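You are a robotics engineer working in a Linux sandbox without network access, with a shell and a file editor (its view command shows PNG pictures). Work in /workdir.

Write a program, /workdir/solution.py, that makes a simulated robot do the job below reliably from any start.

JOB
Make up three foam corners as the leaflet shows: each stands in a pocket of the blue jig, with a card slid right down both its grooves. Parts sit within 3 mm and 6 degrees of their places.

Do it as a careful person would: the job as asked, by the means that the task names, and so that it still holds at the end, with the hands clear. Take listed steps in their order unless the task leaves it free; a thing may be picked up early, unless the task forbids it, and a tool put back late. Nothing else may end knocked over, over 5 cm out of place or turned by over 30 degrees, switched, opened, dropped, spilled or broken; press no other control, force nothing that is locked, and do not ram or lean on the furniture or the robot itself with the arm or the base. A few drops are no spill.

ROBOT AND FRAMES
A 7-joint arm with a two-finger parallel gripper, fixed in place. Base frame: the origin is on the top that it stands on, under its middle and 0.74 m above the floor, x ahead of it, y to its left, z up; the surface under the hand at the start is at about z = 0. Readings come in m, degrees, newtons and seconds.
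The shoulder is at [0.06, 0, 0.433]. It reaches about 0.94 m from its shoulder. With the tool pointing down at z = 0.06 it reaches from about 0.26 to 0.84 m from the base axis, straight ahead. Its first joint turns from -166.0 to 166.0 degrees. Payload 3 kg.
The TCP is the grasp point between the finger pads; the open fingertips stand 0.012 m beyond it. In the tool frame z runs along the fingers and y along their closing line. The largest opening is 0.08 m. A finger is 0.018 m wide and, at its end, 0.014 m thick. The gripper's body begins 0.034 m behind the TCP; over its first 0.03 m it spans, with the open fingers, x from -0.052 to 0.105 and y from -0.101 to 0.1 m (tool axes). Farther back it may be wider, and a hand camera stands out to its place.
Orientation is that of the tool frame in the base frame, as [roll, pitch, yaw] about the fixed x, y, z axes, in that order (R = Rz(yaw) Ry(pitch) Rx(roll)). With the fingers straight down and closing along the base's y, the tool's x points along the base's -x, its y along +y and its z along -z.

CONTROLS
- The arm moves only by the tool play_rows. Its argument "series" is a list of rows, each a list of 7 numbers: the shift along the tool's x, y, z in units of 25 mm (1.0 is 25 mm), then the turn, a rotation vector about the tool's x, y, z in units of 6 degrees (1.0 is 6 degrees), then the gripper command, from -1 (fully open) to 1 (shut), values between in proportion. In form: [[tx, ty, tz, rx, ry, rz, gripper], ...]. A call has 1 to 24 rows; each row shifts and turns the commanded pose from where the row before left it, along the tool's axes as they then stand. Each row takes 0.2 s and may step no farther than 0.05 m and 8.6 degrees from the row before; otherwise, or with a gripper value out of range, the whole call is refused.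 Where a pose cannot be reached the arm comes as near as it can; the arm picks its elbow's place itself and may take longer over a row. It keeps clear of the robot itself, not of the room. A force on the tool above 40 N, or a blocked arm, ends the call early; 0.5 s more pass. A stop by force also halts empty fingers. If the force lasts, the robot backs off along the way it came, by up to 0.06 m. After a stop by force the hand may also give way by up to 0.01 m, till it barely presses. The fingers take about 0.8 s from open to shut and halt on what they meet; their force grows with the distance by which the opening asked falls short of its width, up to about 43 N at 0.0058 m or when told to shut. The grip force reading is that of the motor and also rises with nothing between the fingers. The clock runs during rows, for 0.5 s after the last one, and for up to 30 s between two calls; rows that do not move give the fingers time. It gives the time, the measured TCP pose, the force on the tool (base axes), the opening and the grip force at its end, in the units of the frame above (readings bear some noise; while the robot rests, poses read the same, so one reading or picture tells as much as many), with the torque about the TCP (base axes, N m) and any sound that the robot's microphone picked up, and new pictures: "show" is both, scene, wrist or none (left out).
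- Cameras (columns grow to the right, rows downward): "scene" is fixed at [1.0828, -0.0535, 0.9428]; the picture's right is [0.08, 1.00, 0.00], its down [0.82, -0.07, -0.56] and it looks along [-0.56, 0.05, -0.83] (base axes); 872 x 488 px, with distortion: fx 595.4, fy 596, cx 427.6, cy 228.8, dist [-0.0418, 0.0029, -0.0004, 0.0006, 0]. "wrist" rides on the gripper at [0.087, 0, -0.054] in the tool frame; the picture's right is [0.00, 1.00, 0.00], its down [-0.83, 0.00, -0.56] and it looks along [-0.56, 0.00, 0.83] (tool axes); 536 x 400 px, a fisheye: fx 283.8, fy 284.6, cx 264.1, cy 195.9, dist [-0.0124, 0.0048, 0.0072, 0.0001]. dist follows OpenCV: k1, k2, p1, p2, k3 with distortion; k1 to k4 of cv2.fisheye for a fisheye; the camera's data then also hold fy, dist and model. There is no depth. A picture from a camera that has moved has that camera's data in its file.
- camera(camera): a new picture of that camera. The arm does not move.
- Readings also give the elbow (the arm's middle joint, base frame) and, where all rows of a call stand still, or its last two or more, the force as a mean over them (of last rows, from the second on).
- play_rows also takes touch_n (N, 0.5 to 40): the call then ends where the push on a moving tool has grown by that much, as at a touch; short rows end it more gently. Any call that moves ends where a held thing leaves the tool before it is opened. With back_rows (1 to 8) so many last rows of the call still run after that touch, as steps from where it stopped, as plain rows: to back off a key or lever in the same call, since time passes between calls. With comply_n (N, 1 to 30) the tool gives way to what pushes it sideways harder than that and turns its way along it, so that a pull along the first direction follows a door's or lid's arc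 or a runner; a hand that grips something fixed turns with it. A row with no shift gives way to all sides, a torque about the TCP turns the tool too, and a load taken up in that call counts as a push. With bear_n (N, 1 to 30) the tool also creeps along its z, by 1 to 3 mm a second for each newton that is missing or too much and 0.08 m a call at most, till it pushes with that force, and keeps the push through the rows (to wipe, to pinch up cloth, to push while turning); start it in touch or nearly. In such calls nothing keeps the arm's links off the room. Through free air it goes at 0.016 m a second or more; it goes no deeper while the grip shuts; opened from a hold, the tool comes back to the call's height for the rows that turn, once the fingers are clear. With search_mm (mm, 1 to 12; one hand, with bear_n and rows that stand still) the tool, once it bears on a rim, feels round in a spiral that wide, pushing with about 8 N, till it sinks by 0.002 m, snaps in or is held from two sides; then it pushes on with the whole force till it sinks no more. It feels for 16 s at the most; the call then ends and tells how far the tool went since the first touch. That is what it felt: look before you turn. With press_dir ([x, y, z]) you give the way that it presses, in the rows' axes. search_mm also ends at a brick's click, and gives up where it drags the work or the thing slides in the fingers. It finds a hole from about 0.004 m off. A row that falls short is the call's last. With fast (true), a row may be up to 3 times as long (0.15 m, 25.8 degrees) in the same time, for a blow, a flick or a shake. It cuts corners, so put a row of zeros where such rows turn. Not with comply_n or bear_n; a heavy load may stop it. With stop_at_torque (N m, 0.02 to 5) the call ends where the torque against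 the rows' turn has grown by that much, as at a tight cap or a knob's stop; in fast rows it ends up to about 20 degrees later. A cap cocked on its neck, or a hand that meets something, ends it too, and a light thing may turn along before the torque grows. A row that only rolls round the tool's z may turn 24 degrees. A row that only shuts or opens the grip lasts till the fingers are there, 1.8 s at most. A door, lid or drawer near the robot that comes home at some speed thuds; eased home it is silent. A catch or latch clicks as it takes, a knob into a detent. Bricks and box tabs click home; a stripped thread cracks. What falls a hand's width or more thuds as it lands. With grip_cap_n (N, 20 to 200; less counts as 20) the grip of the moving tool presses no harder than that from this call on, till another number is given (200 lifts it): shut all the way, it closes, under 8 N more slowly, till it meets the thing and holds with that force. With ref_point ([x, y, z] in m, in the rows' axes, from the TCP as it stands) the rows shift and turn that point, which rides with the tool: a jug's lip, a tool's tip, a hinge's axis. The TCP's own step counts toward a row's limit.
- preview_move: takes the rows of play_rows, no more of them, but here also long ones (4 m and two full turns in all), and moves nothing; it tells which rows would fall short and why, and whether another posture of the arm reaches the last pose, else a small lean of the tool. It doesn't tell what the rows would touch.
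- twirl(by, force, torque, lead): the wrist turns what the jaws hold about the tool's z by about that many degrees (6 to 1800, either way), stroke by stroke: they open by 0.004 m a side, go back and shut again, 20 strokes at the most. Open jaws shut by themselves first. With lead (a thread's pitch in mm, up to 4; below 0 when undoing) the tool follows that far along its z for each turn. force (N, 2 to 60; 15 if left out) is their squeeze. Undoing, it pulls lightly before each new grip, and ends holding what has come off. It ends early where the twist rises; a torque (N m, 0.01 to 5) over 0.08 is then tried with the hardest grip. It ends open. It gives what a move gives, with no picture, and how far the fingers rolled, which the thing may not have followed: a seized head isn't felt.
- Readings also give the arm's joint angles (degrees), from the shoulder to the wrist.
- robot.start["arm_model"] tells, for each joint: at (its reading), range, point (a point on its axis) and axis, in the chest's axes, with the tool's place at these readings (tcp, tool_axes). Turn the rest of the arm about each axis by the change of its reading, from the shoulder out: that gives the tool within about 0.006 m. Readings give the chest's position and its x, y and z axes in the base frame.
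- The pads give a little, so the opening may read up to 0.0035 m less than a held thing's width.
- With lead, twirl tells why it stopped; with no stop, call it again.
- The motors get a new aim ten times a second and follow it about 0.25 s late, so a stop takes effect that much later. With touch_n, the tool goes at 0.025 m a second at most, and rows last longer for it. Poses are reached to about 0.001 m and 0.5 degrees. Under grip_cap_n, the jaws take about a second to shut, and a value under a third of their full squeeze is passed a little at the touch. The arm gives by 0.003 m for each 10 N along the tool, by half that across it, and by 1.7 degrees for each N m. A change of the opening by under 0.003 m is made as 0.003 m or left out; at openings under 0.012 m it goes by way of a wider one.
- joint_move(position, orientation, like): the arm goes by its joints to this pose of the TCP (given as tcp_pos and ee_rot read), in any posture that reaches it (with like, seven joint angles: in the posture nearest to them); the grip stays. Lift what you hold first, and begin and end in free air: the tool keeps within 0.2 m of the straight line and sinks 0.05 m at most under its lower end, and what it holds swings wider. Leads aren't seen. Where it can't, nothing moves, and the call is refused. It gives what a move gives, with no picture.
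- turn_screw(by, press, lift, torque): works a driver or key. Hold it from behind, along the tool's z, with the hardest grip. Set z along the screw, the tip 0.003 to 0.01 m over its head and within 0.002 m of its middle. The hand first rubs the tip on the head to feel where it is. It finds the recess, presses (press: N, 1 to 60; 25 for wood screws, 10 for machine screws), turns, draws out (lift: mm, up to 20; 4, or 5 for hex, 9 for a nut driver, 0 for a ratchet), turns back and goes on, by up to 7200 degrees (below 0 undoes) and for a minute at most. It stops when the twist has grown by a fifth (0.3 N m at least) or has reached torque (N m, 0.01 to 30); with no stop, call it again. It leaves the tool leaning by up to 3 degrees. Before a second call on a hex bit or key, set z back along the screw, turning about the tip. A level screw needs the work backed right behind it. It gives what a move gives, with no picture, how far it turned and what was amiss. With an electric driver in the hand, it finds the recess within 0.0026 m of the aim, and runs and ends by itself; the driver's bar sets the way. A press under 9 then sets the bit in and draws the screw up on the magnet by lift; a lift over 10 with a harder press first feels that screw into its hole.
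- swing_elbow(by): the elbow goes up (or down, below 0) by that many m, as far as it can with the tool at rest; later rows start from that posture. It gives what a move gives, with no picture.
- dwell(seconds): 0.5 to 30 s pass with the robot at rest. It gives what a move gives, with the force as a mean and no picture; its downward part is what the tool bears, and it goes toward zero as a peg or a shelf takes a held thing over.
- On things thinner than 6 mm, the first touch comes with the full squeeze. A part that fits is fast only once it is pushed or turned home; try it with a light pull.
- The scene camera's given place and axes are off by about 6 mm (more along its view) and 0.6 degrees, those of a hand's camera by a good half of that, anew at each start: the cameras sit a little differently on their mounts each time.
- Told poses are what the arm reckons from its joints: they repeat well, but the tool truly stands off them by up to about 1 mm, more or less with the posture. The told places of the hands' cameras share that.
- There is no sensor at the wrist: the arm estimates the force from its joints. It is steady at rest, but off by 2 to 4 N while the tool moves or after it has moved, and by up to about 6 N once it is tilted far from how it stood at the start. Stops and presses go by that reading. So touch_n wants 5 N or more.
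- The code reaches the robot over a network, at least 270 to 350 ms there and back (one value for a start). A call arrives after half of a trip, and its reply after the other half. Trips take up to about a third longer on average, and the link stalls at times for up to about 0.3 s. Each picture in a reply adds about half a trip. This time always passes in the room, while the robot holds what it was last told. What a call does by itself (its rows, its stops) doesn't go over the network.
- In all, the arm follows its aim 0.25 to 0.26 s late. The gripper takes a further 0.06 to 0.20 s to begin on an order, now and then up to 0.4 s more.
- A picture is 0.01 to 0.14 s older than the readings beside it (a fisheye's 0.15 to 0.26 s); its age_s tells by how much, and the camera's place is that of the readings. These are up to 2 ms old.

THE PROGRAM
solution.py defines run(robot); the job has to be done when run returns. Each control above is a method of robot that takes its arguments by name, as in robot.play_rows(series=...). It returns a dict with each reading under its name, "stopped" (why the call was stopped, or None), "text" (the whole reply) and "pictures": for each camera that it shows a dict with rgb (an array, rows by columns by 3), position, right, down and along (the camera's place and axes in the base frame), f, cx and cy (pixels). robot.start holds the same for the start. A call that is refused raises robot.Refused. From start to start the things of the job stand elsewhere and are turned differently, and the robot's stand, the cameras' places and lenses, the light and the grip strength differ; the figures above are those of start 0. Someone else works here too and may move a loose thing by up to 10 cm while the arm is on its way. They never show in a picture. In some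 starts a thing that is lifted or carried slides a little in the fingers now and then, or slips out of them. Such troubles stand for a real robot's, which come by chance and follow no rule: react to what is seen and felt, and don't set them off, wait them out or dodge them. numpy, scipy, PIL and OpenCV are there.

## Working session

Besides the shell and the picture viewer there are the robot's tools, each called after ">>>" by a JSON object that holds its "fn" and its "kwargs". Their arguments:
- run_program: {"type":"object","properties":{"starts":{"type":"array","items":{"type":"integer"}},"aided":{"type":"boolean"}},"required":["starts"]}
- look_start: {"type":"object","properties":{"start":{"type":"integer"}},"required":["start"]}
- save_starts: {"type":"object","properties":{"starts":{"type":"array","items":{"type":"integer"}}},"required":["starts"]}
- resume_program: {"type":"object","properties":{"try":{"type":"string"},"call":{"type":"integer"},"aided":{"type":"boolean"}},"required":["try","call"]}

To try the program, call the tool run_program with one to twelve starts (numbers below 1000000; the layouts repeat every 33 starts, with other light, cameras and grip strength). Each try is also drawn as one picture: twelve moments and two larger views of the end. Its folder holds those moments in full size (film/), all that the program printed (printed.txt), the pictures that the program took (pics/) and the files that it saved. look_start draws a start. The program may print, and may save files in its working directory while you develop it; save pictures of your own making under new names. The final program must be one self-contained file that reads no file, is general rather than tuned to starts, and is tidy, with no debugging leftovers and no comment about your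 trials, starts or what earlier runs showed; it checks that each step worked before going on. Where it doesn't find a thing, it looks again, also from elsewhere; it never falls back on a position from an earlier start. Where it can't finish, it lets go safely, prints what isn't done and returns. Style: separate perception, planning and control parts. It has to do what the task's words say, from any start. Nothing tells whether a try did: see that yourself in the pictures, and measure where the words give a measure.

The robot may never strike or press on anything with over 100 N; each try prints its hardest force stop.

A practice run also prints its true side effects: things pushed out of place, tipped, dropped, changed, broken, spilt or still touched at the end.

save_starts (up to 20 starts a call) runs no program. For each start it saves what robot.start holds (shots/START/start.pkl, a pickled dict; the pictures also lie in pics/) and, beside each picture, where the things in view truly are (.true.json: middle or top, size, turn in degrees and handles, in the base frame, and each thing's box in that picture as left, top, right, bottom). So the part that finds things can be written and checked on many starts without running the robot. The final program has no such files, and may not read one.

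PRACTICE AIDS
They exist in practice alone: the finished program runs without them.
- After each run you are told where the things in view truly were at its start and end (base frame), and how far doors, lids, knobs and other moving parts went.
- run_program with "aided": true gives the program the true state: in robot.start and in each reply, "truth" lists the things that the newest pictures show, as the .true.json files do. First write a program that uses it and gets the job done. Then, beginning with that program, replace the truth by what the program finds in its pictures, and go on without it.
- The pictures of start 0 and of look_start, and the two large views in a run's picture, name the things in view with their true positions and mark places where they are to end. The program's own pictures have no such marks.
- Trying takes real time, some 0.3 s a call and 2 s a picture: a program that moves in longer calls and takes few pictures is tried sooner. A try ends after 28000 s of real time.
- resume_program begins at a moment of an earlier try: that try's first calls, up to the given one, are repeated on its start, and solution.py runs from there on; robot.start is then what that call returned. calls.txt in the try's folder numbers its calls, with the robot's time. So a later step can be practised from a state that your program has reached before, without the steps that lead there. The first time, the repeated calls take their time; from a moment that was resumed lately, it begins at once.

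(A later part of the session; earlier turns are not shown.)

```bash
cd /workdir && cat src/a_head.py && cat src/d_stray.py
```

```text
"""Make up three foam corners: stand each in a pocket of the jig and slide a card down both grooves.

The file has five parts: the shapes of the things, perception, planning, control, and the job's steps.
Lengths are in metres, angles in degrees, and a pose is a 4 x 4 matrix in the base frame.
"""
import contextlib
import heapq
import itertools

import cv2
import numpy as np
from scipy.ndimage import gaussian_filter
from scipy.optimize import least_squares
from scipy.spatial.transform import Rotation
from scipy.stats import siegelslopes

MM, FAR = 0.001, 0.04
UP = np.array([0.0, 0.0, 1.0])


class Trouble(Exception):
    """A step of the job could not be done."""


class DeadEnd(Trouble):
    """A step of the job could not be done, and trying it again at once is of no use."""


# ======================================================================================
# Poses and shapes
# ======================================================================================

def turn(axis, degrees):
    return Rotation.from_rotvec(np.radians(degrees) * np.asarray(axis, float)).as_matrix()


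def make_pose(position=(0, 0, 0), axes=np.eye(3)):
    pose = np.eye(4)
    pose[:3, :3], pose[:3, 3] = axes, position
    return pose


def level_pose(x, y, z, yaw=0.0):
    return make_pose((x, y, z), turn(UP, yaw))


def inverse(pose):
    return make_pose(-pose[:3, :3].T @ pose[:3, 3], pose[:3, :3].T)


def transform(pose, points):
    return np.asarray(points) @ pose[:3, :3].T + pose[:3, 3]


def turn_about(point, axis, degrees):
    return make_pose(point, turn(axis, degrees)) @ make_pose(-point)


def shifted(pose, offset):
    return make_pose(pose[:3, 3] + offset, pose[:3, :3])


def step_pose(step):
    """The pose of a step [x, y, z, rotation vector in degrees]."""
    return make_pose(step[:3], Rotation.from_rotvec(step[3:], degrees=True).as_matrix())


def step_between(first, second):
    """The step, in the axes of the first pose, that leads to the second."""
    change = inverse(first) @ second
    return np.r_[change[:3, 3], Rotation.from_matrix(change[:3, :3]).as_rotvec(degrees=True)]


def apart(first, second):
    """Distance and angle between two poses."""
    step = step_between(first, second)
    return np.linalg.norm(step[:3]), np.linalg.norm(step[3:])


def yaw_of(pose):
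    return np.degrees(np.arctan2(pose[1, 0] - pose[0, 1], pose[0, 0] + pose[1, 1]))


def angle_between(first, second):
    return np.degrees(np.arctan2(np.linalg.norm(np.cross(first, second)), np.dot(first, second)))


def tilt_of(pose):
    return angle_between(pose[:3, 2], UP)


def lean_of(tool):
    return angle_between(tool[:3, 2], -UP)


def unit(vectors):
    return vectors / np.linalg.norm(vectors, axis=-1, keepdims=True)


def prism(outline, low, high):
    """An upright convex prism from measures in millimetres, its outline made anticlockwise."""
    outline = np.array(outline, float) * MM
    following = np.roll(outline, -1, axis=0)
    if np.sum(outline[:, 0] * following[:, 1] - outline[:, 1] * following[:, 0]) < 0:
        outline = outline[::-1]
    return outline, low * MM, high * MM


def box(x0, x1, y0, y1, z0, z1):
    return prism([(x0, y0), (x1, y0), (x1, y1), (x0, y1)], z0, z1)


class Solid:
    """A rigid shape made of prisms, with points along its outer edges and over its faces."""

    def __init__(self, prisms, colours=None, edge_gap=3 * MM, skin_gap=8 * MM):
        self.prisms = prisms
        self.hulls = [self._planes(*p) for p in prisms]
        self.corners = np.array([[*xy, z] for outline, *levels in prisms for xy in outline for z in levels])
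        self.size = np.ptp(self.corners, axis=0)
        self.middle = self.corners.min(axis=0) + self.size / 2
        self.edge_points, self.edge_ways, self.edge_faces = self._edges(np.broadcast_to(edge_gap, len(prisms)))
        self.skin, self.skin_normals, owners = self._skin(skin_gap)
        self.skin_colours = np.array(colours or [""] * len(prisms))[owners]

    @staticmethod
    def _planes(outline, low, high):
        sides = np.roll(outline, -1, axis=0) - outline
        normals = unit(np.c_[sides[:, 1], -sides[:, 0], np.zeros(len(sides))])
        return np.vstack([normals, UP, -UP]), np.r_[(normals[:, :2] * outline).sum(axis=1), high, -low]

    def _edges(self, gaps):
        found = []
        for (outline, low, high), (normals, _), gap in zip(self.prisms, self.hulls, gaps):
            for i, (a, b) in enumerate(zip(outline, np.roll(outline, -1, axis=0))):
                for start, end, other in (([*a, high], [*b, high], UP), ([*a, low], [*b, low], -UP),
                                          ([*a, low], [*a, high], normals[(i - 1) % len(outline)])):
                    span = np.subtract(end, start)
                    count = max(1, round(np.linalg.norm(span) / gap))
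                    found += [(start + span * (k + 0.5) / count, unit(span), normals[i], other)
                              for k in range(count)]
        points, ways, first, second = (np.array(column) for column in zip(*found))
        free = np.ones(len(points), bool)
        for one, other in ((first, second), (second, first)):
            free &= self.distance(points + 0.3 * MM * one - 0.1 * MM * other) > 0
        return points[free], ways[free], np.stack([first, second], axis=1)[free]

    def _skin(self, gap):
        def spread(length):
            count = max(1, round(length / gap))
            return (np.arange(count) + 0.5) / count * length

        found = []
        for owner, ((outline, low, high), (normals, limits)) in enumerate(zip(self.prisms, self.hulls)):
            for a, b, normal in zip(outline, np.roll(outline, -1, axis=0), normals):
                found += [([*(a + unit(b - a) * s), low + h], normal, owner)
                          for s in spread(np.linalg.norm(b - a)) for h in spread(high - low)]
            axes = np.array([unit(outline[1] - outline[0]), -normals[0, :2]])
            flat = outline @ axes.T
            for offset in itertools.product(*(spread(size) for size in np.ptp(flat, axis=0))):
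                xy = (flat.min(axis=0) + offset) @ axes
                if np.all(normals[:-2, :2] @ xy < limits[:-2]):
                    found += [([*xy, high], UP, owner), ([*xy, low], -UP, owner)]
        points, normals, owners = (np.array(column) for column in zip(*found))
        free = self.distance(points + 0.3 * MM * normals) > 0
        return points[free], normals[free], owners[free]

    def distance(self, points):
        """How far points lie outside the shape (below 0 inside)."""
        return np.min([(points @ normals.T - limits).max(axis=1) for normals, limits in self.hulls], axis=0)

    def nearest(self, points):
        """How near the nearest of some points comes to the shape, but FAR at the most."""
        near = np.all(np.abs(points - self.middle) < self.size / 2 + FAR, axis=1)
        return self.distance(points[near]).min(initial=FAR)

    def hides(self, points, eye, margin=-0.05 * MM):
        """Which points the shape, grown by the margin, hides from the eye."""
        hidden = np.zeros(len(points), bool)
        sight = eye - points
        for normals, limits in self.hulls:
            rate = sight @ normals.T
            rate[np.abs(rate) < 1e-12] = 1e-12
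            crossing = (limits + margin - points @ normals.T) / rate
            enter = np.where(rate < 0, crossing, 0).max(axis=1)
            leave = np.where(rate > 0, crossing, 1).min(axis=1)
            hidden |= np.maximum(enter, 0) < np.minimum(leave, 1)
        return hidden


def foam_shape():
    """Origin under the middle; wall 0 runs along x at +y, wall 1 along y at -x."""
    def from_apex(outline, low, high):
        return prism([(u - 45, 45 - v) for u, v in outline], low, high)

    def block(u0, u1, v0, v1, low, high):
        return from_apex([(u0, v0), (u1, v0), (u1, v1), (u0, v1)], low, high)

    wall_and_lip = [(0, 90, 0, 20, 0, 100), (84, 90, 20, 24.8, 18, 92), (76, 90, 24.8, 29.5, 18, 92)]
    prisms = [block(*b) for b in wall_and_lip] + [block(*b[2:4], *b[:2], *b[4:]) for b in wall_and_lip]
    prisms += [block(20, 30, 20, 30, 18, 92), block(24.8, 36, 24.8, 36, 18, 92),
               from_apex([(0, 0), (90, 0), (90, 29.5), (29.5, 90), (0, 90)], 0, 18)]
    return Solid(prisms, ["white"] * len(prisms))


def jig_shape():
    prisms = [box(-172.5, 172.5, -60, 60, 0, 14)]
    along, across = unit(np.array([1.0, 1.0])), unit(np.array([1.0, -1.0]))
    for x in (-113, 0, 113):
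        bar = [np.array([x, 0]) + along * a + across * b
               for a, b in ((-30.5, 27.4), (30.5, 27.4), (30.5, 34.4), (-30.5, 34.4))]
        prisms += [box(x - 50.7, x - 43.7, -44.3, 42.7, 14, 30), box(x - 42.7, x + 44.3, 43.7, 50.7, 14, 30),
                   prism(bar, 14, 26)]
    return Solid(prisms, ["blue"] + ["wood"] * 9, edge_gap=4 * MM)


def stand_shape():
    prisms = [box(-85, 85, -85, 85, 0, 6)]
    for x, y in itertools.product((-42, 42), (-55, 0, 55)):
        prisms += [box(x - 19, x + 19, y + side * 1.4, y + side * 8.4, 6, 24) for side in (-1, 1)]
    return Solid(prisms, ["wood"] * len(prisms), edge_gap=[3 * MM] + [12 * MM] * (len(prisms) - 1))


def finger_shape(side):
    """One finger in the tool's frame, with the jaws shut."""
    return Solid([box(-9, 9, 0, side * 14, -10, 12), box(-10, 10, side * 4, side * 20, -20, -10),
                  box(-11, 11, side * 8, side * 27, -36, -20)], edge_gap=5 * MM)


FOAM = foam_shape()
JIG = jig_shape()
STAND = stand_shape()
CARD = Solid([box(-25.5, 25.5, -1, 1, 0, 82)], ["kraft"])
LEAFLET, LEANING = Solid([box(-210, 210, 0, 2, 0, 300)], ["pale"], 6 * MM, 20 * MM), turn([1, 0, 0], -30)
LEAFLET_BERTH = Solid([box(-230, 230, -18, 120, 0, 320)], edge_gap=0.04, skin_gap=0.2)
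FINGERS = {side: finger_shape(side) for side in (-1, 1)}
PALM = Solid([box(-21, 21, -101, 101, -60, -34), box(-32, 32, -103, 103, -125, -60)], edge_gap=8 * MM)
HAND_FITTINGS = Solid([box(-52, -20, -20, 20, -95, -50), box(72, 116, -20, 20, -90, -42),
                       box(30, 75, -10, 10, -112, -62), box(-55, 55, -55, 55, -270, -125)], edge_gap=8 * MM)
ROBOT_BODY = [(Solid([box(-150, 150, -220, 220, 0, 106)], edge_gap=0.2, skin_gap=0.2), np.eye(4))]

FOAM_HEIGHT, CARD_HEIGHT, CARD_WIDTH = 100 * MM, 82 * MM, 51 * MM
WALL, WALL_AND_LIP, LIP_BEGINS, FINGERTIP, RAIL_HEIGHT = np.array([20, 29.5, 76, 12, 18]) * MM
APEX_FOOT, WALL_WAYS = np.array([-45, 45, 0]) * MM, np.array([[1.0, 0, 0], [0, -1.0, 0]])
APEX = unit(APEX_FOOT)
CARD_TIP, CARD_SHOULDER, CARD_HEEL = np.array([[25.5, 0, 3.5], [25.5, 0, 82], [-24.5, 0, 82]]) * MM
POCKETS = [level_pose((x + 3.1) * MM, -3.1 * MM, 14 * MM) for x in (-113, 0, 113)]
GROOVES = [level_pose(12 * MM, 22.6 * MM, 18 * MM), level_pose(-22.6 * MM, -12 * MM, 18 * MM, 90)]
SLOTS = [level_pose(x * MM, y * MM, 6 * MM) for x, y in itertools.product((-42, 42), (-55, 0, 55))]



SCOOP_OPENING, SCOOP_ANGLES = 28 * MM, (30, 35, 40, 45)
SKIM, SHOVE_HEIGHTS = 3 * MM, np.array([3, 9, 17, 27, 33, 46, 60]) * MM
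JUTTING, PUSH_STEP, PUSH_RADII, MOST_PLACES = 15 * MM, 5 * MM, (0.262, 0.755), 6000
CARD_SWAY = 26 * MM
HALF_TURN = level_pose(0, 0, 0, 180)
FACE_UP = make_pose((0, -CARD_HEIGHT / 2, MM), turn([1, 0, 0], -90))
ON_SIDE = make_pose(CARD_WIDTH / 2 * UP, turn([0, 1, 0], 90)) @ make_pose(-CARD.middle)
END_HOLDS = [(np.eye(4), card_in_hand(CARD_GRIP_DEPTHS[0], slant)) for slant in (0, 22, 45, 55)]
SIDE_HOLDS = [(ON_SIDE, card_in_hand(CARD_GRIP_DEPTHS[0]) @ level_pose(aside * MM, 0, CARD_HEIGHT - CARD_WIDTH))
              for aside in (0, 12, -12, 24, -24)]
CARD_RIM = np.linspace(CARD_OUTLINE, np.roll(CARD_OUTLINE, -1, axis=0), 8).reshape(-1, 3)
CARD_RIM_NORMALS = np.tile([-UP, [1, 0, 0], UP, [-1, 0, 0]], (8, 1))
LYING_CARD = transform(FACE_UP, CARD_RIM[np.arange(len(CARD_RIM)) % 8 < 4]) * [0.88, 0.92, 1]


def stands_at(card, place):
    """Whether a card stands at a place, whichever way round or up."""
    offset = transform(inverse(place), transform(card, CARD.middle)) - CARD.middle
    return np.all(np.abs(offset) < np.array([5, 2, 4]) * MM) and min(np.abs(np.diag(card.T @ place)[1:3])) > 0.99


def hand_has_room(poses, opening, things, edge, margin=2 * MM):
    """Whether the hand keeps clear of the things and of the table, which ends at its edge, at all these poses."""
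    for tool in poses:
        points = points_of(whole_hand(tool, opening))
        beyond, above = transform(inverse(edge.pose), points)[:, 1:].T
        if np.maximum(beyond, above).min() < margin or gap_from(points, things + ROBOT_BODY) < margin:
            return False
    return True


def scoop_way(reach, lying, height, held, edge, things, stretch):
    """Ways of the tool to raise a lying card about the x of a frame, by its edge so far along z, and pinch it there."""
    steep = lying[2, 1] < 0.5
    slope = 90 if steep else np.degrees(np.arctan2(lying[2, 2], lying[2, 1]))
    if slope < -10 or (held[2, 2] > -0.99 and not steep):
        return
    rises = sorted({min(90 - slope, angle) for angle in SCOOP_ANGLES})
    for lead, rise in itertools.product((MM, 11 * MM)[:2 - steep], rises):
        raised = lying @ make_pose(axes=turn([1, 0, 0], -rise))
        stages = [(angle, -1.5 * MM) for angle in np.arange(0, rise - 12, 6)]
        shifts = [transform(lying, turn([1, 0, 0], -angle) @ UP * (height + room))
                  - transform(raised, [0, -SCOOP_OPENING / 2, height - lead * (1 - angle / rise)])
                  for angle, room in [(0, 5 * MM)] * bool(stages) + stages]
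        for tool in sorted((raised @ flip @ inverse(held) for flip in (np.eye(4), HALF_TURN)),
                           key=lambda pose: -reach.roll_spare(pose)):
            way = [shifted(tool, shift) for shift in shifts] + [tool]
            way.insert(0, backed_off(way[0], 0.03))
            if (lean_of(tool) < 70 and reach.allows(way, stretch, 10 + stretch / 2 / MM)
                    and hand_has_room(way[2::3] + way[:2] + way[-1:], SCOOP_OPENING, things, edge)):
                yield way


def scoops(reach, card, holds, edge, things, stretch=0.01):
    """Ways to take a stray card by a free edge, which one pad raises till it lies along the fingers.

    A hold is the card's pose in a frame under its lower edge, and that frame in the tool's.
    Each result is the tool's poses from the approach to the pinch, and the card in the tool's frame.
    """
    for stance, held in holds:
        frames = [pose @ inverse(stance) for pose in (card, card @ END_FOR_END)]
        for frame in sorted(frames, key=lambda frame: -frame[2, 2]):
            lying, height = frame if frame[2, 1] > 0 else frame @ HALF_TURN, 2 * transform(stance, CARD.middle)[2]
            for way in scoop_way(reach, lying, height, held, edge, things, stretch):
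                yield way, held @ stance


def plan_slot(reach, stand, slots, held, edge, things):
    """The first of some slots that a held card can be stood in, and the card's pose in the stand's frame; or None.

    A card that is held by its side is stood on its other side, where it can then be taken by an end.
< truncated lines 324-330 >
..._has_room([tool], 10 * MM, things, edge, 0.0)
                    and (upright or any(scoops(reach, stand @ place, END_HOLDS, edge, things, 0.02)))):
                return slot, place
    return None


class Relief:
    """How high the things stand over each spot of the table."""

    CELL = 2 * MM

    def __init__(self, things):
        self.tops = np.zeros(self._cells(WORKSPACE[1])[::-1] + 1, np.float32)
        parts = [transform(pose, [[*xy, z] for xy in outline for z in levels])
                 for solid, pose in things + ROBOT_BODY for outline, *levels in solid.prisms]
        for corners in sorted(parts, key=lambda corners: corners[:, 2].max()):
            cv2.fillConvexPoly(self.tops, cv2.convexHull(self._cells(corners)), corners[:, 2].max())

    def _cells(self, points):
        return np.int32((np.clip(points[..., :2], *WORKSPACE) - WORKSPACE[0]) / self.CELL + 0.5)

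    def under(self, points):
        cells = self._cells(points)
        return self.tops[cells[..., 1], cells[..., 0]]


def footing(card):
    """A level pose on the table under a card's middle, with its y along the card."""
    return level_pose(*transform(card, CARD.middle)[:2], 0, np.degrees(np.arctan2(-card[0, 2], card[1, 2])))


def finger_way(reach, way, opening, edge, things):
    """Poses of the tool, turned either way round, along which the hand has room; None if it has none."""
    for flip in sorted((np.eye(4), HALF_TURN), key=lambda flip: -reach.roll_spare(way[0] @ flip)):
        poses = [pose @ flip for pose in way]
        if (min(map(reach.radius, poses)) > PUSH_RADII[0] and reach.allows(poses)
                and hand_has_room(poses, opening, things, edge)):
            return poses
    return None


def grounded(way, edge):
    """A way that skims a surface, begun so low that the fingertips touch it; beyond the table, begun at its level."""
    return [shifted(way[0], (-2 * SKIM if edge.margin(way[0]) > 0 else MM / 2 - SKIM) * UP), *way[1:]]


def rim_facing(card, way):
    """Points on those of a card's edges that face a level direction; on all, if the card stands steeply across it."""
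    return transform(card, CARD_RIM[(CARD_RIM_NORMALS @ card[:3, :3].T @ way > 0.15) | (abs(card[:3, 1] @ way) > 0.6)])


def snags(card, way, relief):
    """How far a card can slide till it comes over a thing, and till it runs into one."""
    leading, lengths = rim_facing(card, way), np.arange(-3, 250, 3) * MM
    tops = relief.under(leading + lengths[:, None, None] * way)
    rises = np.diff(tops, axis=0, prepend=tops[:1]) > MM
    return [lengths[met.any(axis=1)].min(initial=np.inf) for met in (rises, rises & (tops > leading[:, 2] + 1.5 * MM))]


def shoves(reach, card, edge, things, relief):
    """Ways of the shut fingers that slide a card clear of the things, or a little way where it may snag on one."""
    points, middle = transform(card, CARD.edge_points), transform(card, CARD.middle)
    lines = [np.cross(card[:3, 1], UP) if abs(card[2, 1]) < 0.98 else card[:3, 0]]
    lines += [pose[:3, 0] for solid, pose in things if solid in (JIG, STAND)]
    options = []
    for line, quarter in itertools.product(lines, range(0, 360, 90)):
        frame = level_pose(*middle[:2], 0, np.degrees(np.arctan2(line[1], line[0])) + quarter)
        way = frame[:3, 0]
        needed = next((length for length in np.arange(0.03, 0.25, 0.01)
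                       if gap_from(points * [1, 1, 0] + length * way + MM * UP, things) > 8 * MM), None)
        snag, block = snags(card, way, relief)
        if needed is None or block < 0.03:
            continue
        goal = shifted(frame, needed * way)
        if edge.margin(goal) < 0.03 or reach.radius(goal) < min(reach.radius(frame), INNER_RADIUS):
            continue
        cost, length = needed + 0.1 * (snag < needed) + 0.25 * (block < needed), min(needed, snag + 0.03, block - 0.01)
        along, across, up = transform(inverse(frame), rim_facing(card, -way)).T
        for height, aside in itertools.product(SHOVE_HEIGHTS, np.arange(-32, 33, 4) * MM):
            met = (np.abs(across - aside) < 8 * MM) & (up < height + 0.025)
            if met.any():
                start = frame @ level_pose(along[met].min() - 0.022, aside, height + FINGERTIP)
                skims = height < 0.02 and abs(height - SKIM - relief.under(start[:3, 3])) < MM
                if up[met].max() > height + (-SKIM - MM if skims else 4 * MM):
                    options.append((cost + 3 * abs(aside) + height, start, length, skims))
    for (_, start, length, skims), yaw in itertools.product(sorted(options, key=lambda option: option[0]), (90, 0, 30, 60, 120, 150)):
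        way = [start @ make_pose((x, 0, 0), turn(UP, yaw) @ HAND_DOWN) for x in np.arange(0, length + 0.015, 0.01)]
        if (hand_has_room([way[0], shifted(way[0], 0.02 * UP)], 0, [(CARD, card)], edge)
                and (way := finger_way(reach, way, 0, edge, things))):
            yield grounded(way, edge) if skims else way, 0.0


def pushed_places(tips, half_length, half_width):
    """Where a card comes to, step by step, as the slippery corners of the fingertips push its edge at -x.

    It ends where they come near an end of that edge.
    """
    place = np.eye(4)
    for corners in tips:
        for _ in range(8):
            local = transform(inverse(place), corners)
            ahead, aside, _ = local[local[:, 0].argmax()]
            give = max(ahead + half_length, 0) / (1 + (aside / CARD_SWAY) ** 2)
            place = place @ level_pose(give, 0, 0, -np.degrees(give * aside / CARD_SWAY ** 2))
        if ahead > -half_length - MM and abs(aside) > half_width:
            return
        yield place


def make_push(side, opening, skew, aside, bend, steps):
    """A push on one side of a lying card: the tool's poses and the card's places, in the frame of the card's footing.

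    The fingers stand askew to the edge, meet it a part of its half off its middle, and turn by the bend at each step.
    """
    half_length, half_width = np.roll([CARD_WIDTH / 2, CARD_HEIGHT / 2], side // 90)
    tips = np.array([[x, y * (opening / 2 + 10 * MM), 0] for x in (-9 * MM, 9 * MM) for y in (-1, 1)])
    tips = transform(level_pose(0, 0, 0, skew), tips + 4 * MM * np.sign(tips) * [0, not opening, 0])
    lead = tips[tips[:, 0] > tips[:, 0].max() - MM].mean(axis=0)
    start = make_pose([-half_length - 8 * MM, aside * half_width, 0] - lead)
    step = level_pose(0, 0, 0, bend / 2) @ level_pose(PUSH_STEP, 0, 0, bend / 2)
    poses = [level_pose(PUSH_STEP * min(count, 2), 0, 0) @ np.linalg.matrix_power(step, max(count - 2, 0)) @ start
             for count in range(steps)]
    places = list(pushed_places([transform(pose, tips) for pose in poses], half_length, half_width - 4 * MM))
    frame, hand = level_pose(0, 0, 0, side), make_pose((FINGERTIP + SKIM) * UP, turn(UP, skew) @ HAND_DOWN)
    return frame @ poses[:len(places)] @ hand, frame @ places @ inverse(frame), opening


class Pushes:
    """All the pushes on a lying card, by both fingertips, straight on or round a bend, or by the shut fingers.

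    Their steps stand one after another in the arrays, those of each push from one of the starts on.
    """

    def __init__(self):
        kinds = [(CARD_OPENING, 0, 0, bend, 36) for bend in (0, 1.5, -1.5, 3, -3)] + [(0.0, 90, 0, 0, 36)]
        kinds += [(0.0, skew, aside, 0, 12) for aside in (0, 0.45, -0.45) for skew in range(0, 180, 15)]
        tools, places, self.openings = zip(*(make_push(side, *kind) for kind in kinds for side in range(0, 360, 90)))
        counts = np.array([len(poses) for poses in tools])
        self.starts, self.tools, self.places = np.cumsum(counts) - counts, np.vstack(tools), np.vstack(places)
        self.ends = self.starts + counts
        hands = np.repeat([self._hand(opening) for opening in self.openings], counts, axis=0)
        self.hands = np.einsum("nij,nkj->nki", self.tools[:, :3, :3], hands) + self.tools[:, None, :3, 3]
        self.cards = np.array([transform(place, LYING_CARD) for place in self.places])

    @staticmethod
    def _hand(opening):
        """Points round the fingertips and the palm, and last two on the camera for each way round of the hand."""
        tips = itertools.product((-11 * MM, 11 * MM), np.linspace(-1, 1, 3) * (opening / 2 + 16 * MM), [14 * MM])
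        palm = itertools.product((-0.034, 0.034), np.linspace(-0.105, 0.105, 11), [-0.03])
        camera = itertools.product((0.118, -0.118), (-0.022, 0.022), [-0.04])
        return [*tips, *palm, [0, 0.105, -0.03], [0, -0.105, -0.03], *camera]

    def free_steps(self, reach, place, edge, relief):
        """For each push from a place, its first step and the one at which the card or the hand would be in trouble."""
        hands, cards, tools = transform(place, self.hands), transform(place, self.cards), place @ self.tools
        clear = relief.under(hands) < hands[..., 2]
        radii = np.linalg.norm(tools[:, :2, 3] - reach.shoulder[:2], axis=1)
        free = clear[:, :-4].all(axis=1) & (radii > PUSH_RADII[0]) & (radii < PUSH_RADII[1])
        free &= np.all(relief.under(cards) < cards[..., 2], axis=1)
        free &= edge.inside(place @ self.places) > min(JUTTING - PUSH_STEP, edge.inside(place) - MM)
        towards_stop = tools[:, :3, 0] @ turn(UP, reach.roll_range.mean()) @ reach.outward(place)
        stops = self.starts
        for camera, sign in ((slice(-4, -2), 1), (slice(-2, None), -1)):
            blocked = np.r_[np.flatnonzero(~(free & clear[:, camera].all(axis=1) & (sign * towards_stop < 0.8))), len(free)]
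            stops = np.maximum(stops, np.minimum(blocked[np.searchsorted(blocked, self.starts)], self.ends))
        return zip(self.starts, stops, self.openings)


def juts_well(reach, place, edge, things):
    """Whether a card that juts over the table's edge at a place, or a little less, could well be scooped up."""
    card = shifted(place, -3 * MM * edge.pose[:3, 1]) @ FACE_UP
    return (abs(place[:3, 1] @ edge.pose[:3, 1]) > 0.75 and edge.span[0] + 0.04 < edge.along(place) < edge.span[1] - 0.04
            and any(scoops(reach, card, END_HOLDS, edge, things, 0.022)))


def pushes(reach, card, edge, things, relief):
    """Ways of the fingers that begin a short series of pushes by which a lying card comes to jut well."""
    known, order = Pushes(), itertools.count()
    queue, seen = [(0, next(order), 0, footing(card), None)], set()
    while queue and len(seen) < MOST_PLACES:
        _, _, moves, place, first = heapq.heappop(queue)
        if moves == 1:
            first = finger_way(reach, *first, edge, things), first[1]
            if first[0] is None:
                continue
        if moves and edge.inside(place) < JUTTING and juts_well(reach, place, edge, things):
            yield grounded(first[0], edge), first[1]
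            continue
        ends = place @ known.places
        insides, radii = edge.inside(ends), np.linalg.norm(ends[:, :2, 3] - reach.shoulder[:2], axis=1)
        keys = np.c_[insides < JUTTING, ends[:, :2, 3] / 0.02, np.arctan2(ends[:, 1, 0], ends[:, 0, 0]) % np.pi * 3.8]
        keys = np.int32(np.floor(keys)).tolist()
        for start, stop, opening in known.free_steps(reach, place, edge, relief):
            for last in range(stop - 1, start + 2, -4):
                if tuple(keys[last]) not in seen and radii[last] > min(reach.radius(place), CARD_RADIUS - 0.02):
                    seen.add(tuple(keys[last]))
                    if insides[last] < JUTTING or edge.margin(ends[last]) > 0.025:
                        way = first or (place @ known.tools[np.r_[start:last:2, last]], opening)
                        heapq.heappush(queue, (moves + insides[last] / 0.08, next(order), moves + 1, ends[last], way))


def direction_of(way):
    return unit((way[-1] - way[0])[:2, 3])


def plan_nudge(reach, card, futile, edge, things):
    """The fingers' next way and opening for a stray card, in none of some directions; None if there is none."""
    relief = Relief(things)
    flat = abs(card[2, 1]) > 0.97 and not relief.under(transform(footing(card), LYING_CARD)).any()
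    return next(((way, opening) for way, opening in (pushes if flat else shoves)(reach, card, edge, things, relief)
                 if all(direction_of(way) @ other < 0.9 for other in futile)), None)


HINGE, HOOK, SADDLE_OPENING = np.array([14.75, -14.75, 0]) * MM, np.array([-9, 9, 92]) * MM, 66 * MM


def lies_like_a_roof(foam):
    return foam[2, :3] @ APEX > 0.9


def plan_tipping(reach, foam, edge, things, margin=0.0):
    """Poses of the shut fingers that slip under the ridge of a corner lying like a roof, and tip it onto its floor."""
    def tipped(angle):
        return foam @ turn_about(HINGE, np.cross(UP, APEX), angle)

    if edge.inside(tipped(90)) < 0.03 + margin or gap([(FOAM, tipped(80))], tall(things)) <= margin:
        return None
    for lean in (45, 35):
        tool = foam @ make_pose(HOOK, turn(np.cross(APEX, UP), lean) @ np.c_[-UP, np.cross(APEX, UP), -APEX])
        tool = tool @ make_pose((-11 * MM, 0, -3 * MM))
        way = [backed_off(tool, 0.035)] + [shifted(tool, transform(tipped(angle), HOOK) - transform(foam, HOOK))
                                           for angle in range(0, 64, 9)]
        if (reach.allows(way, LEAST_SPARE + margin, 15 + 2 * margin / MM)
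                and gap(whole_hand(way[0], 0), things) > margin and hand_has_room(way, 0, things, edge)):
            return way
    return None


def plan_saddle(reach, foam, edge, things):
    """Poses of fingers astride a corner's ridge that turn it, push it sideways and turn it so that it can be tipped."""
    ridge, along = transform(foam, APEX_FOOT + 45 * MM * UP), unit(foam[:3, 2] * [1, 1, 0])
    starts = [make_pose(ridge - (SADDLE_OPENING / 2 - FINGERTIP - MM) * UP, np.c_[way, np.cross(way, UP), -UP])
              for way in (along, -along)]
    twists, lengths = range(-120, 121, 30), (0, 0.04, -0.04, 0.08, -0.08, 0.13, -0.13)
    progress = np.clip(np.linspace(0, 3, 10)[:, None] - [0, 1, 2], 0, 1)
    for first, length, second in sorted(itertools.product(twists, lengths, twists),
                                        key=lambda move: np.abs(move) @ [1, 2 / MM, 1])[1:]:
        shift = length * turn(UP, first) @ np.cross(UP, along)
        changes = [shifted(turn_about(ridge, UP, a * first + c * second), b * shift) for a, b, c in progress]
        if (plan_tipping(reach, changes[-1] @ foam, edge, things, 10 * MM)
                and all(gap([(FOAM, change @ foam)], things) > -4 * MM for change in changes)):
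            for start in starts:
                way = [change @ start for change in changes]
                headings = [reach.split(pose)[1] for pose in way]
                if (reach.allows(way) and np.abs(np.diff(headings)).max() < 90
                        and hand_has_room(way, SADDLE_OPENING, tall(things), edge)):
                    return way[::3]
    return None
```

```bash
cd /workdir && cat src/g_job.py
```

```text
# ======================================================================================
# The job
# ======================================================================================

SETBACKS, STEPS, STRAY_MOVES = 6, 30, 10
OVER_NEIGHBOURS, OVER_FENCES, LOW_CARRY = 112 * MM, 24 * MM, 58 * MM
CARD_HOVER, CARD_LIFT, CARD_RELEASE = 0.115, 0.178, 0.129
FIRM_CARD, ONE_CARD = 1.05 * MM, 2.5 * MM
LEAST_OPENING = {FOAM: 10 * MM, CARD: 0.05 * MM, STAND: 6 * MM}


class Job:
    """The steps of the job. Each checks its outcome and raises Trouble where that isn't right."""

    def __init__(self, robot):
        self.reach, self.world = Reach(robot.start), World()
        self.arm = Arm(robot, self.reach, self.world.obstacles)
        self.eyes = Eyes(self.arm, robot.start)
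        self.scout = Scout(self.arm, self.reach, self.eyes, self.world)
        self.held = self.in_hand = self.as_pinched = None

    def insist(self, step, *arguments):
        """Repeat a step till it has nothing left to do, from a safe height after a setback; gives whether it got so far."""
        setbacks = 0
        for _ in range(STEPS):
            try:
                if not step(*arguments):
                    return True
            except Trouble as trouble:
                print(f"Setback: {trouble}.")
                self.withdraw()
                setbacks += 1
                if setbacks == SETBACKS or isinstance(trouble, DeadEnd):
                    break
        return False

    def withdraw(self):
        if not self.holds():
            if self.held in (FOAM, CARD):
                self.world.lose(self.held, self.arm.tool @ self.in_hand)
            self.held = None
        try:
            if self.arm.aim[2, 3] < TRAVEL_HEIGHT:
                self.arm.move(shifted(self.arm.aim, 0.04 * UP), stride=10 * MM)
            self.arm.travel(self.reach.kept_out(at_height(self.arm.aim, max(self.arm.aim[2, 3], CARRY_HEIGHT))))
        except Trouble:
            self.arm.straighten()

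    # ---- Holding

    def holds(self):
        return self.held is not None and self.arm.opening > LEAST_OPENING[self.held]

    def take(self, solid, in_hand):
        self.arm.pinch(CARD_SQUEEZE if solid is CARD else FOAM_SQUEEZE)
        self.held, self.in_hand, self.as_pinched = solid, in_hand, in_hand

    def look_with_load(self):
        """A view from the hand, and the held thing as it shows there."""
        view = self.eyes.wrist()
        if not self.holds():
            raise Trouble("the fingers hold nothing")
        if self.held is FOAM:
            pose = fit_held_corner(view, view.tool @ self.in_hand)
        else:
            pose = fit_held_card(view, view.tool @ self.as_pinched)
        if pose is not None:
            self.in_hand = inverse(view.tool) @ pose
        return view, [(self.held, view.tool @ self.in_hand)]

    def tool_for(self, pose, height=0.0):
        """The pose of the tool that puts the held thing at a height above a pose."""
        return shifted(pose, height * UP) @ inverse(self.in_hand)

    def either_way_round(self, place):
        """A place for the held card, turned the way round that suits the wrist."""
        return max((place @ level_pose(0, 0, 0, flip) for flip in (0, 180)),
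                   key=lambda pose: self.reach.roll_spare(self.tool_for(pose)))

    def release(self):
        self.arm.open({FOAM: FOAM_OPENING, CARD: 10 * MM, STAND: RAIL_OPENING}[self.held])
        self.held = None
        self.arm.move(backed_off(self.arm.aim, 0.045), stride=20 * MM)

    def empty_hand(self):
        if self.held is FOAM:
            self.rest_corner()
        elif self.held is CARD:
            self.return_card()

    # ---- Pushing

    def back_up(self, start):
        """Lift the fingers off what they have pushed; gives how far they have come over the table."""
        self.arm.move(self.reach.within(shifted(self.arm.aim, 0.02 * UP)), stride=10 * MM)
        return (self.arm.aim - start)[:3, 3] * [1, 1, 0]

    def nudge(self, way, opening):
        """Let the fingers down to a way's start, or onto what they touch just above it, and push along the way."""
        self.arm.open(opening)
        self.arm.travel(self.reach.kept_out(at_height(way[0], CARD_HOVER), 0.29))
        if self.arm.feel(shifted(way[0], 3 * SKIM * UP)) < SKIM and self.arm.feel(way[0], 1.5 * MM) < 2 * SKIM:
            self.arm.slide(way[1:])
        return self.back_up(way[0])

    # ---- Corners

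    def grip_corner(self, foam, grasp):
        """Pinch a corner's wall; gives where the corner stood."""
        self.arm.open(FOAM_OPENING)
        self.arm.travel(backed_off(foam @ grasp.tool, 0.05))
        seen = self.scout.confirm(self.eyes.wrist(), FOAM, foam, doubts(4, 2, 2, 3))
        if seen is None:
            self.world.lose(FOAM, foam)
            raise Trouble("the corner isn't where it was")
        self.arm.move(backed_off(seen @ grasp.tool, 0.035))
        if self.arm.feel(seen @ grasp.tool) > 3 * MM:
            raise Trouble("the fingers didn't get down to the corner")
        self.take(FOAM, grasp.held)
        return seen

    def choose_grasp(self, foam, seat):
        if tilt_of(foam) < TUMBLED and (grasp := plan_grasp(self.reach, foam, seat, self.world.things(foam))):
            return grasp
        return self.first_fitting(END_GRASPS, foam) if tilt_of(foam) > LEVEL else None

    def first_fitting(self, grasps, foam):
        return next((grasp for grasp in grasps if grasp_fits(self.reach, grasp, foam, self.world.things(foam))
                     and self.arm.reaches(foam @ grasp.tool)), None)

    def lift_corner(self, foam, grasp):
        """Grip a corner and lift it to the height for carrying; further where it has slid in the fingers."""
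        self.world.vacated.append(self.grip_corner(foam, grasp))
        self.world.forget(foam)
        rise = max(LOW_CARRY - lowest(FOAM, self.arm.aim @ self.in_hand), 0.02)
        while rise > 4 * MM:
            self.arm.move(self.reach.within(shifted(self.arm.aim, rise * UP)), stride=10 * MM)
            self.look_with_load()
            rise = LOW_CARRY - lowest(FOAM, self.arm.aim @ self.in_hand)

    def tug_corner(self, foam, nip):
        """Draw a corner that stands too far off nearer, by the tip of a wall."""
        self.grip_corner(foam, nip)
        start, nearer = self.arm.aim, plan_tug(self.reach, foam, nip, self.world.things(foam))
        self.world.lose(FOAM, foam)
        self.arm.move(shifted(start, 0.012 * UP), shifted(start, nearer + 0.012 * UP), stride=6 * MM)
        self.arm.feel(shifted(start, nearer + 4 * MM * UP), 2 * MM)
        self.release()

    def tip_corner(self, way):
        self.arm.open(0.0)
        self.arm.travel(way[0])
        if self.arm.feel(way[1]) > 3 * MM:
            raise Trouble("the fingers met something on the way under the corner")
        self.arm.move(*way[2:], stride=6 * MM)
        self.arm.move(backed_off(self.arm.aim, 0.05), stride=20 * MM)

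    def steer_corner(self, foam, way):
        """Turn and push a corner that lies like a roof, with the fingers astride its ridge."""
        self.arm.open(SADDLE_OPENING)
        self.arm.travel(shifted(way[0], 0.015 * UP))
        for pose in way:
            if self.arm.feel(pose) > 5 * MM:
                break
        self.arm.open(FULL_OPENING)
        self.world.lose(FOAM, foam, self.back_up(way[0]))

    def pick_corner(self, seat):
        """Lift the first loose corner that can be gripped, or bring one to where or how it can be."""
        world = self.world
        for foam in self.scout.find_corners():
            if grasp := self.choose_grasp(foam, seat):
                return self.lift_corner(foam, grasp)
            if tilt_of(foam) < TUMBLED and (nip := self.first_fitting(NIPS, foam)):
                return self.tug_corner(foam, nip)
            if lies_like_a_roof(foam):
                if (way := plan_tipping(self.reach, foam, world.edge, world.things(foam))) and self.arm.reaches(way[1]):
                    return self.tip_corner(way)
                if way := plan_saddle(self.reach, foam, world.edge, world.things(foam)):
                    return self.steer_corner(foam, way)
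        raise DeadEnd("no loose corner can be gripped")

    def carry_corner(self, place):
        """Take the held corner to above a place, low over the table as far as there is a way; gives how high above."""
        world, arm = self.world, self.arm
        height = LOW_CARRY - lowest(FOAM, place)
        goal, tumbled = self.tool_for(place, height), max(tilt_of(arm.aim @ self.in_hand), tilt_of(place)) > TUMBLED
        if world.astray(FOAM) == 1 + len(world.lying(FOAM)) and arm.aim[2, 3] < TRAVEL_HEIGHT and not tumbled:
            route = plan_low_route(self.reach, arm.aim, goal, self.in_hand, world.things())
            arm.move(*route, stride=25 * MM)
            if route[-1] is goal:
                arm.raise_elbow()
                return height
        arm.travel(self.tool_for(place, OVER_NEIGHBOURS), SWING_HEIGHT if tumbled else CARRY_HEIGHT)
        return OVER_NEIGHBOURS

    def rest_corner(self):
        """Put the held corner down on a free place."""
        world = self.world
        places = resting_places(self.reach, self.arm.aim @ self.in_hand, self.in_hand,
                                [world.jig, *world.vacated], world.edge, world.things())
        place = next((place for place in itertools.islice(places, 40) if self.arm.reaches(self.tool_for(place))), None)
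        if place is None:
            raise Trouble("there is no free place to put the corner on")
        for height in (self.carry_corner(place), 0.02):
            self.arm.move(self.tool_for(place, height))
            self.look_with_load()
        self.arm.feel(self.tool_for(place, -7 * MM), 2 * MM)
        world.note(FOAM, self.arm.tool @ self.in_hand)
        self.release()

    def seat_corner(self, pocket):
        """Bring the held corner down into a pocket, looking at both on the way, and let it go there."""
        world = self.world

        def line_up(height, doubt):
            self.arm.move(self.tool_for(world.seat(pocket), height))
            view, load = self.look_with_load()
            if not can_seat(self.reach, self.tool_for(world.seat(pocket)), world.things()):
                raise Trouble("the corner has swung in the fingers")
            jig = self.scout.confirm(view, JIG, world.jig, doubts(doubt, 1, 0.2, 1), load, POSSIBLE)
            world.jig = world.jig if jig is None else jig
            return jig is not None

        if not any(line_up(height, 3) for height in (self.carry_corner(world.seat(pocket)), OVER_NEIGHBOURS)):
            self.rest_corner()
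            self.scout.find_jig()
            raise Trouble("the jig wasn't where it had been")
        line_up(OVER_FENCES, 1)
        self.arm.move(self.tool_for(world.seat(pocket), OVER_FENCES - 2 * MM))
        self.arm.feel(self.tool_for(world.seat(pocket), -0.5 * MM))
        foam = self.look_with_load()[1][0][1]
        if (foam - world.seat(pocket))[2, 3] > 4 * MM:
            raise Trouble("the corner doesn't go down into its pocket")
        world.seated[pocket] = foam
        self.release()

    def fetch_corner(self, pocket):
        """Do the next thing that brings a corner to an empty pocket."""
        seat = self.world.seat(pocket)
        if self.held is not FOAM:
            self.empty_hand()
            self.pick_corner(seat)
        elif can_seat(self.reach, self.tool_for(seat), self.world.things()):
            self.seat_corner(pocket)
        else:
            self.rest_corner()

    def centre_corner(self, pocket):
        """Slide a corner to the middle of its pocket by one of its walls, whose card the pinch takes along."""
        world = self.world
        foam, seat = world.seated[pocket], world.seat(pocket)
        grasp = plan_grasp(self.reach, foam, seat, [thing for thing in world.things(foam) if thing[0] is not CARD])
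        if grasp is None or grasp.skew:
            raise Trouble("the corner can't be gripped in its pocket")
        self.grip_corner(foam, grasp)
        inward = -GROOVES[grasp.wall][:3, 1] * MM * ((pocket, grasp.wall) in world.faced)
        self.arm.feel(self.tool_for(seat @ make_pose(inward)))
        world.seated[pocket] = seat
        self.release()

    # ---- The stand

    def confirm_stand(self, view, load=()):
        stand = self.scout.confirm(view, STAND, self.world.stand, doubts(3, 0.5, 0.1, 2), load, 0.63)
        if stand is None:
            self.scout.find_stand([self.world.stand])
            raise Trouble("the card stand wasn't where it had been")
        self.world.stand = stand

    def slide_stand(self, goal):
        """Move the stand to a pose by what the fingers hold of it."""
        held = inverse(self.arm.tool) @ self.world.stand
        try:
            self.arm.move(goal @ inverse(self.world.stand) @ self.arm.aim, stride=8 * MM)
        finally:
            self.world.stand = levelled(self.arm.tool @ held)

    def move_stand(self, goals):
        """Slide the empty stand by a slot's rails to the first goal that the hand has room for; gives whether any had."""
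        world = self.world
        for goal in goals:
            tool = plan_rail_grasp(self.reach, world.stand, goal, world.apart_from_stand(), world.strays)
            if tool is not None:
                break
        else:
            return False
        self.arm.open(RAIL_OPENING)
        self.arm.travel(backed_off(tool, 0.03))
        if self.arm.feel(tool) > 3 * MM:
            raise Trouble("the fingers met something on the way to the card stand")
        self.take(STAND, np.eye(4))
        try:
            if not self.holds():
                raise Trouble("the fingers missed the card stand's rails")
            self.slide_stand(goal)
        finally:
            self.release()
        return True

    def make_room(self, card):
        """Slide the empty stand aside, with a stray card on it or away from one; gives whether it did."""
        world, before = self.world, self.world.stand
        if world.stocked or apart(before, world.stand_home)[0] > 0.09 or apart(before, footing(card))[0] > 0.25:
            return False
        if not self.move_stand(roomier_places(self.reach, before, world.jig, world.edge, world.apart_from_stand())):
            return False
        world.lose(CARD, card, (world.stand - before)[:3, 3] / 2)
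        return True

    def put_stand_back(self):
        """Slide the empty stand back to its place; gives whether it was out of place."""
        world = self.world
        if world.stocked:
            return False
        self.confirm_stand(self.scout.look_at(world.stand, height=TRAVEL_HEIGHT))
        way_back = step_between(levelled(world.stand), world.stand_home)
        if np.linalg.norm(way_back[:3]) < 0.012 and abs(way_back[5]) < 8:
            return False
        if not self.move_stand(world.stand @ step_pose(part * way_back) for part in (1, 0.75, 0.5)):
            raise Trouble("the hand has no room to slide the card stand back")
        return True

    # ---- Cards

    def pinch_card(self, in_hand):
        self.take(CARD, in_hand)
        if self.arm.opening > ONE_CARD:
            self.release()
            raise Trouble("the fingers closed on more than one card")

    def pick_card(self):
        """Take the next card from the stand, first drawing the stand out by it if the one after needs room."""
        world = self.world
        if not world.stocked:
            raise DeadEnd("no card is left in the stand")
        slots = plan_card_order(self.reach, world.stand, world.stocked, world.jig, world.strays)
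        corners = [thing for thing in world.things() if thing[0] is FOAM]
        self.arm.open(CARD_OPENING)
        tool = plan_card_grasp(self.reach, world.stand @ SLOTS[slots[0]], corners)[0]
        self.arm.travel(self.reach.kept_out(at_height(tool, TRAVEL_HEIGHT)))
        self.confirm_stand(self.eyes.wrist())
        tool, in_hand = plan_card_grasp(self.reach, world.stand @ SLOTS[slots[0]], corners)
        self.arm.move(backed_off(tool, 0.035))
        if self.arm.feel(tool) > 3 * MM:
            raise Trouble("the fingers met something on the way to the card")
        self.pinch_card(in_hand)
        if not self.holds():
            world.stocked.remove(slots[0])
            raise Trouble("the fingers found no card in the slot")
        shift = plan_stand_shift(self.reach, world.stand, slots[:2], world.edge, world.apart_from_stand())
        if shift.any():
            self.slide_stand(shifted(world.stand, shift))
        self.draw_card(slots[0])

    def check_card(self):
        """The pads close further on a card that has slid towards their tips."""
        if self.arm.opening < FIRM_CARD:
            raise Trouble("the card has slid in the fingers")

    def draw_card(self, slot):
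        """Lift the pinched card out of its slot; one that slides in the fingers at once is set back into it."""
        world, pinched_at = self.world, self.arm.aim
        world.stocked.remove(slot)
        self.arm.move(shifted(pinched_at, 0.025 * UP), stride=10 * MM)
        if self.holds() and self.arm.opening < FIRM_CARD and self.arm.feel(pinched_at) < RAIL_HEIGHT + 2 * MM:
            world.stocked.add(slot)
            self.release()
            raise Trouble("the card has slid in the fingers")
        self.check_card()
        room = np.clip(world.edge.inside(self.arm.aim) - 0.1, 0, 0.025)
        clear = shifted(self.arm.aim, room * away_from_robot(self.reach, world.stand))
        self.arm.move(clear, at_height(clear, CARD_LIFT if world.stocked else CARD_HOVER), stride=25 * MM)
        self.check_card()

    def scoop_card(self, card, way, in_hand):
        """Raise a stray card's free end with one pad, pinch it by its faces and lift it."""
        self.arm.open(SCOOP_OPENING)
        self.arm.travel(way[0])
        if self.arm.feel(way[1]) > 3 * MM:
            raise Trouble("the fingers met something on the way to the stray card")
        self.arm.move(*way[2:], stride=6 * MM)
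        self.pinch_card(in_hand)
        if not self.holds():
            self.release()
            raise Trouble("the fingers missed the stray card")
        self.world.forget(card)
        self.arm.move(backed_off(self.arm.aim, 0.025), stride=10 * MM)
        self.arm.move(self.reach.within(self.reach.kept_out(at_height(self.arm.aim, CARD_LIFT))), stride=25 * MM)

    def free_slot(self, in_hand, *but):
        world = self.world
        slots = plan_card_order(self.reach, world.stand, world.empty_slots(), world.jig, world.strays)
        return plan_slot(self.reach, world.stand, slots, in_hand, world.edge, world.things(*but))

    def try_scoop(self, card):
        """Scoop a stray card up and stand it in a slot, if there is a way to; gives whether there was."""
        world = self.world
        for way, in_hand in scoops(self.reach, card, END_HOLDS + SIDE_HOLDS, world.edge, world.things(card)):
            if self.free_slot(in_hand, card) and self.arm.reaches(way[1]):
                self.scoop_card(card, way, in_hand)
                self.return_card()
                return True
        return False

    def try_nudge(self, card, futile):
        """Push a stray card on in a direction that hasn't proved futile, if there is a way to; gives whether there was."""
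        world = self.world
        if nudge := plan_nudge(self.reach, card, futile, world.edge, world.things(card)):
            futile.append(direction_of(nudge[0]))
            world.lose(CARD, card, self.nudge(*nudge))
        return nudge is not None

    def retrieve_card(self, place):
        """Bring a card that has gone astray near a place back to the stand; gives whether that worked."""
        world, futile, before, stock = self.world, [], np.eye(4), len(self.world.stocked)
        for _ in range(STRAY_MOVES):
            if (card := self.scout.find_astray(CARD, place)) is None:
                return False
            if CARD.distance(transform(inverse(world.stand @ before) @ card, CARD_OUTLINE)).max() > 8 * MM:
                futile, before = [], inverse(world.stand) @ card
            if slots := [slot for slot in world.empty_slots() if stands_at(card, world.stand @ SLOTS[slot])]:
                world.stocked.add(slots[0])
                world.forget(card)
            elif not (self.try_scoop(card) or self.try_nudge(card, futile) or self.make_room(card)):
                return False
            if len(world.stocked) > stock:
                return True
            place = world.lost_at[CARD][-1]
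        return False

    def restock(self):
        """Retrieve a card from where one was lost; once the stand is empty, look for it everywhere else too."""
        world = self.world
        for place in world.places_to_search(CARD)[:1 if world.stocked else None]:
            if self.retrieve_card(place):
                return

    def return_card(self):
        """Stand the held card in an empty slot. A touch on the slot's rail first tells how far the card juts out."""
        world = self.world
        if not (free := self.free_slot(self.as_pinched)):
            raise DeadEnd("the card can't be stood in any slot")
        slot, place = free
        upright = tilt_of(place) < LEVEL

        def tool_for(height, aside=0.0):
            return self.tool_for(world.stand @ place @ make_pose((0, aside, 0)), height)

        self.in_hand = self.as_pinched
        self.arm.travel(tool_for(0.11), CARRY_HEIGHT)
        self.confirm_stand(self.eyes.wrist(), [(CARD, self.arm.tool @ self.in_hand)])
        self.arm.move(tool_for(RAIL_HEIGHT + 0.022, 5 * MM))
        self.arm.feel(tool_for(RAIL_HEIGHT - 0.015, 5 * MM), 2 * MM)
        jut = (self.arm.tool - tool_for(RAIL_HEIGHT, 5 * MM))[2, 3]
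        self.in_hand = self.as_pinched = self.as_pinched @ make_pose(-jut * place[2, :3])
        self.arm.move(tool_for(RAIL_HEIGHT + 5 * MM, 5 * MM))
        if upright:
            self.look_with_load()
        for aside in (0, 0.7, -0.7, 1.4, -1.4, 2.1, -2.1):
            self.arm.move(tool_for(RAIL_HEIGHT + 5 * MM, aside * MM))
            if self.arm.feel(tool_for(2 * MM, aside * MM), 2 * MM) < 8 * MM:
                break
        else:
            raise Trouble("the card doesn't go into its slot")
        if upright:
            world.stocked.add(slot)
        else:
            world.lose(CARD, world.stand @ place)
        self.release()

    def face_wall(self, pocket, groove):
        """Fetch a card and slide it down a groove, lined up by eye; where it catches, try a little to either side."""
        world = self.world
        if world.astray(CARD):
            self.restock()
        self.pick_card()
        way = inverse(world.seated[pocket]) @ self.either_way_round(world.seated[pocket] @ GROOVES[groove])

        def tool_for(height, off_wall=0.0, along=0.0):
            offset = make_pose(GROOVES[groove][:3, :3] @ [along, -off_wall, 0])
            return self.tool_for(world.seated[pocket] @ offset @ way, height)

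        def line_up(height):
            self.arm.move(tool_for(height, 2 * MM))
            view, load = self.look_with_load()
            self.check_card()
            foam = self.scout.confirm(view, FOAM, world.seated[pocket], doubts(3, 1, 0.4, 2), load)
            if foam is None:
                raise Trouble("the corner wasn't where it had been")
            world.seated[pocket] = foam

        self.arm.travel(tool_for(0.108, 2 * MM), CARRY_HEIGHT)
        line_up(0.108)
        for along in (0, 2 * MM, -2 * MM):
            line_up(0.089)
            self.arm.move(tool_for(0.086, 2 * MM, along))
            if self.arm.feel(tool_for(0.077, 2 * MM, along), 2 * MM) < 3 * MM:
                self.arm.move(tool_for(0.077, 0, along))
                if (self.arm.feel(tool_for(0.065, 0, along), 1.5 * MM) < 3 * MM
                        and self.arm.feel(at_height(tool_for(0.0, 0, along), CARD_RELEASE), 5 * MM) < 3 * MM):
                    world.faced.add((pocket, groove))
                    return self.release()
            self.arm.move(tool_for(0.086, 0, along), stride=10 * MM)
        raise Trouble("the card doesn't go into its groove")

    def press_card(self, pocket, groove, proud):
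        """Push a card that stands proud right down with the shut fingertips."""
        card = self.world.seated[pocket] @ GROOVES[groove]
        tool = plan_card_grasp(self.reach, card, [])[0]
        top = card[2, 3] + CARD_HEIGHT + FINGERTIP
        self.arm.open(0.0)
        self.arm.travel(at_height(tool, top + proud + 0.01))
        if self.arm.feel(at_height(tool, top), 2 * MM, 15) > 2 * HEIGHT_TOLERANCE:
            self.world.faced.remove((pocket, groove))
            self.world.lose(CARD, card)
            raise Trouble("the card is stuck in its groove")
        self.arm.move(backed_off(self.arm.aim, 0.03))

    # ---- The whole

    def advance(self, pocket):
        """Do the next thing that a pocket needs; gives whether it needed anything."""
        world = self.world
        if pocket not in world.seated:
            self.fetch_corner(pocket)
            return True
        self.empty_hand()
        offset, prouds = self.scout.inspect(pocket)
        highest = max(prouds, key=prouds.get, default=None)
        empty = [groove for groove in range(len(GROOVES)) if groove not in prouds]
        if np.linalg.norm(offset[:2]) > PLACE_TOLERANCE or abs(offset[5]) > TURN_TOLERANCE:
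            self.centre_corner(pocket)
        elif prouds and prouds[highest] > HEIGHT_TOLERANCE:
            self.press_card(pocket, highest, prouds[highest])
        elif empty:
            self.face_wall(pocket, empty[0])
        else:
            return False
        return True

    def work(self):
        """Make up the corners one after another and tidy up, then go over it all again; gives what isn't done."""
        if not self.insist(self.scout.survey):
            return ["the jig and the card stand weren't both found, so no corner is made up"]
        for _ in range(2):
            undone = [f"the corner in pocket {pocket + 1} isn't made up"
                      for pocket in range(len(POCKETS)) if not self.insist(self.advance, pocket)]
            if not self.insist(self.empty_hand):
                undone.append("the hand still holds a part")
            elif not self.insist(self.put_stand_back):
                undone.append("the card stand isn't back in its place")
        return undone


def run(robot):
    job = Job(robot)
    undone = job.work()
    job.withdraw()
    print("Not done: " + "; ".join(undone) + "." if undone else "Done: three corners are made up.")
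```

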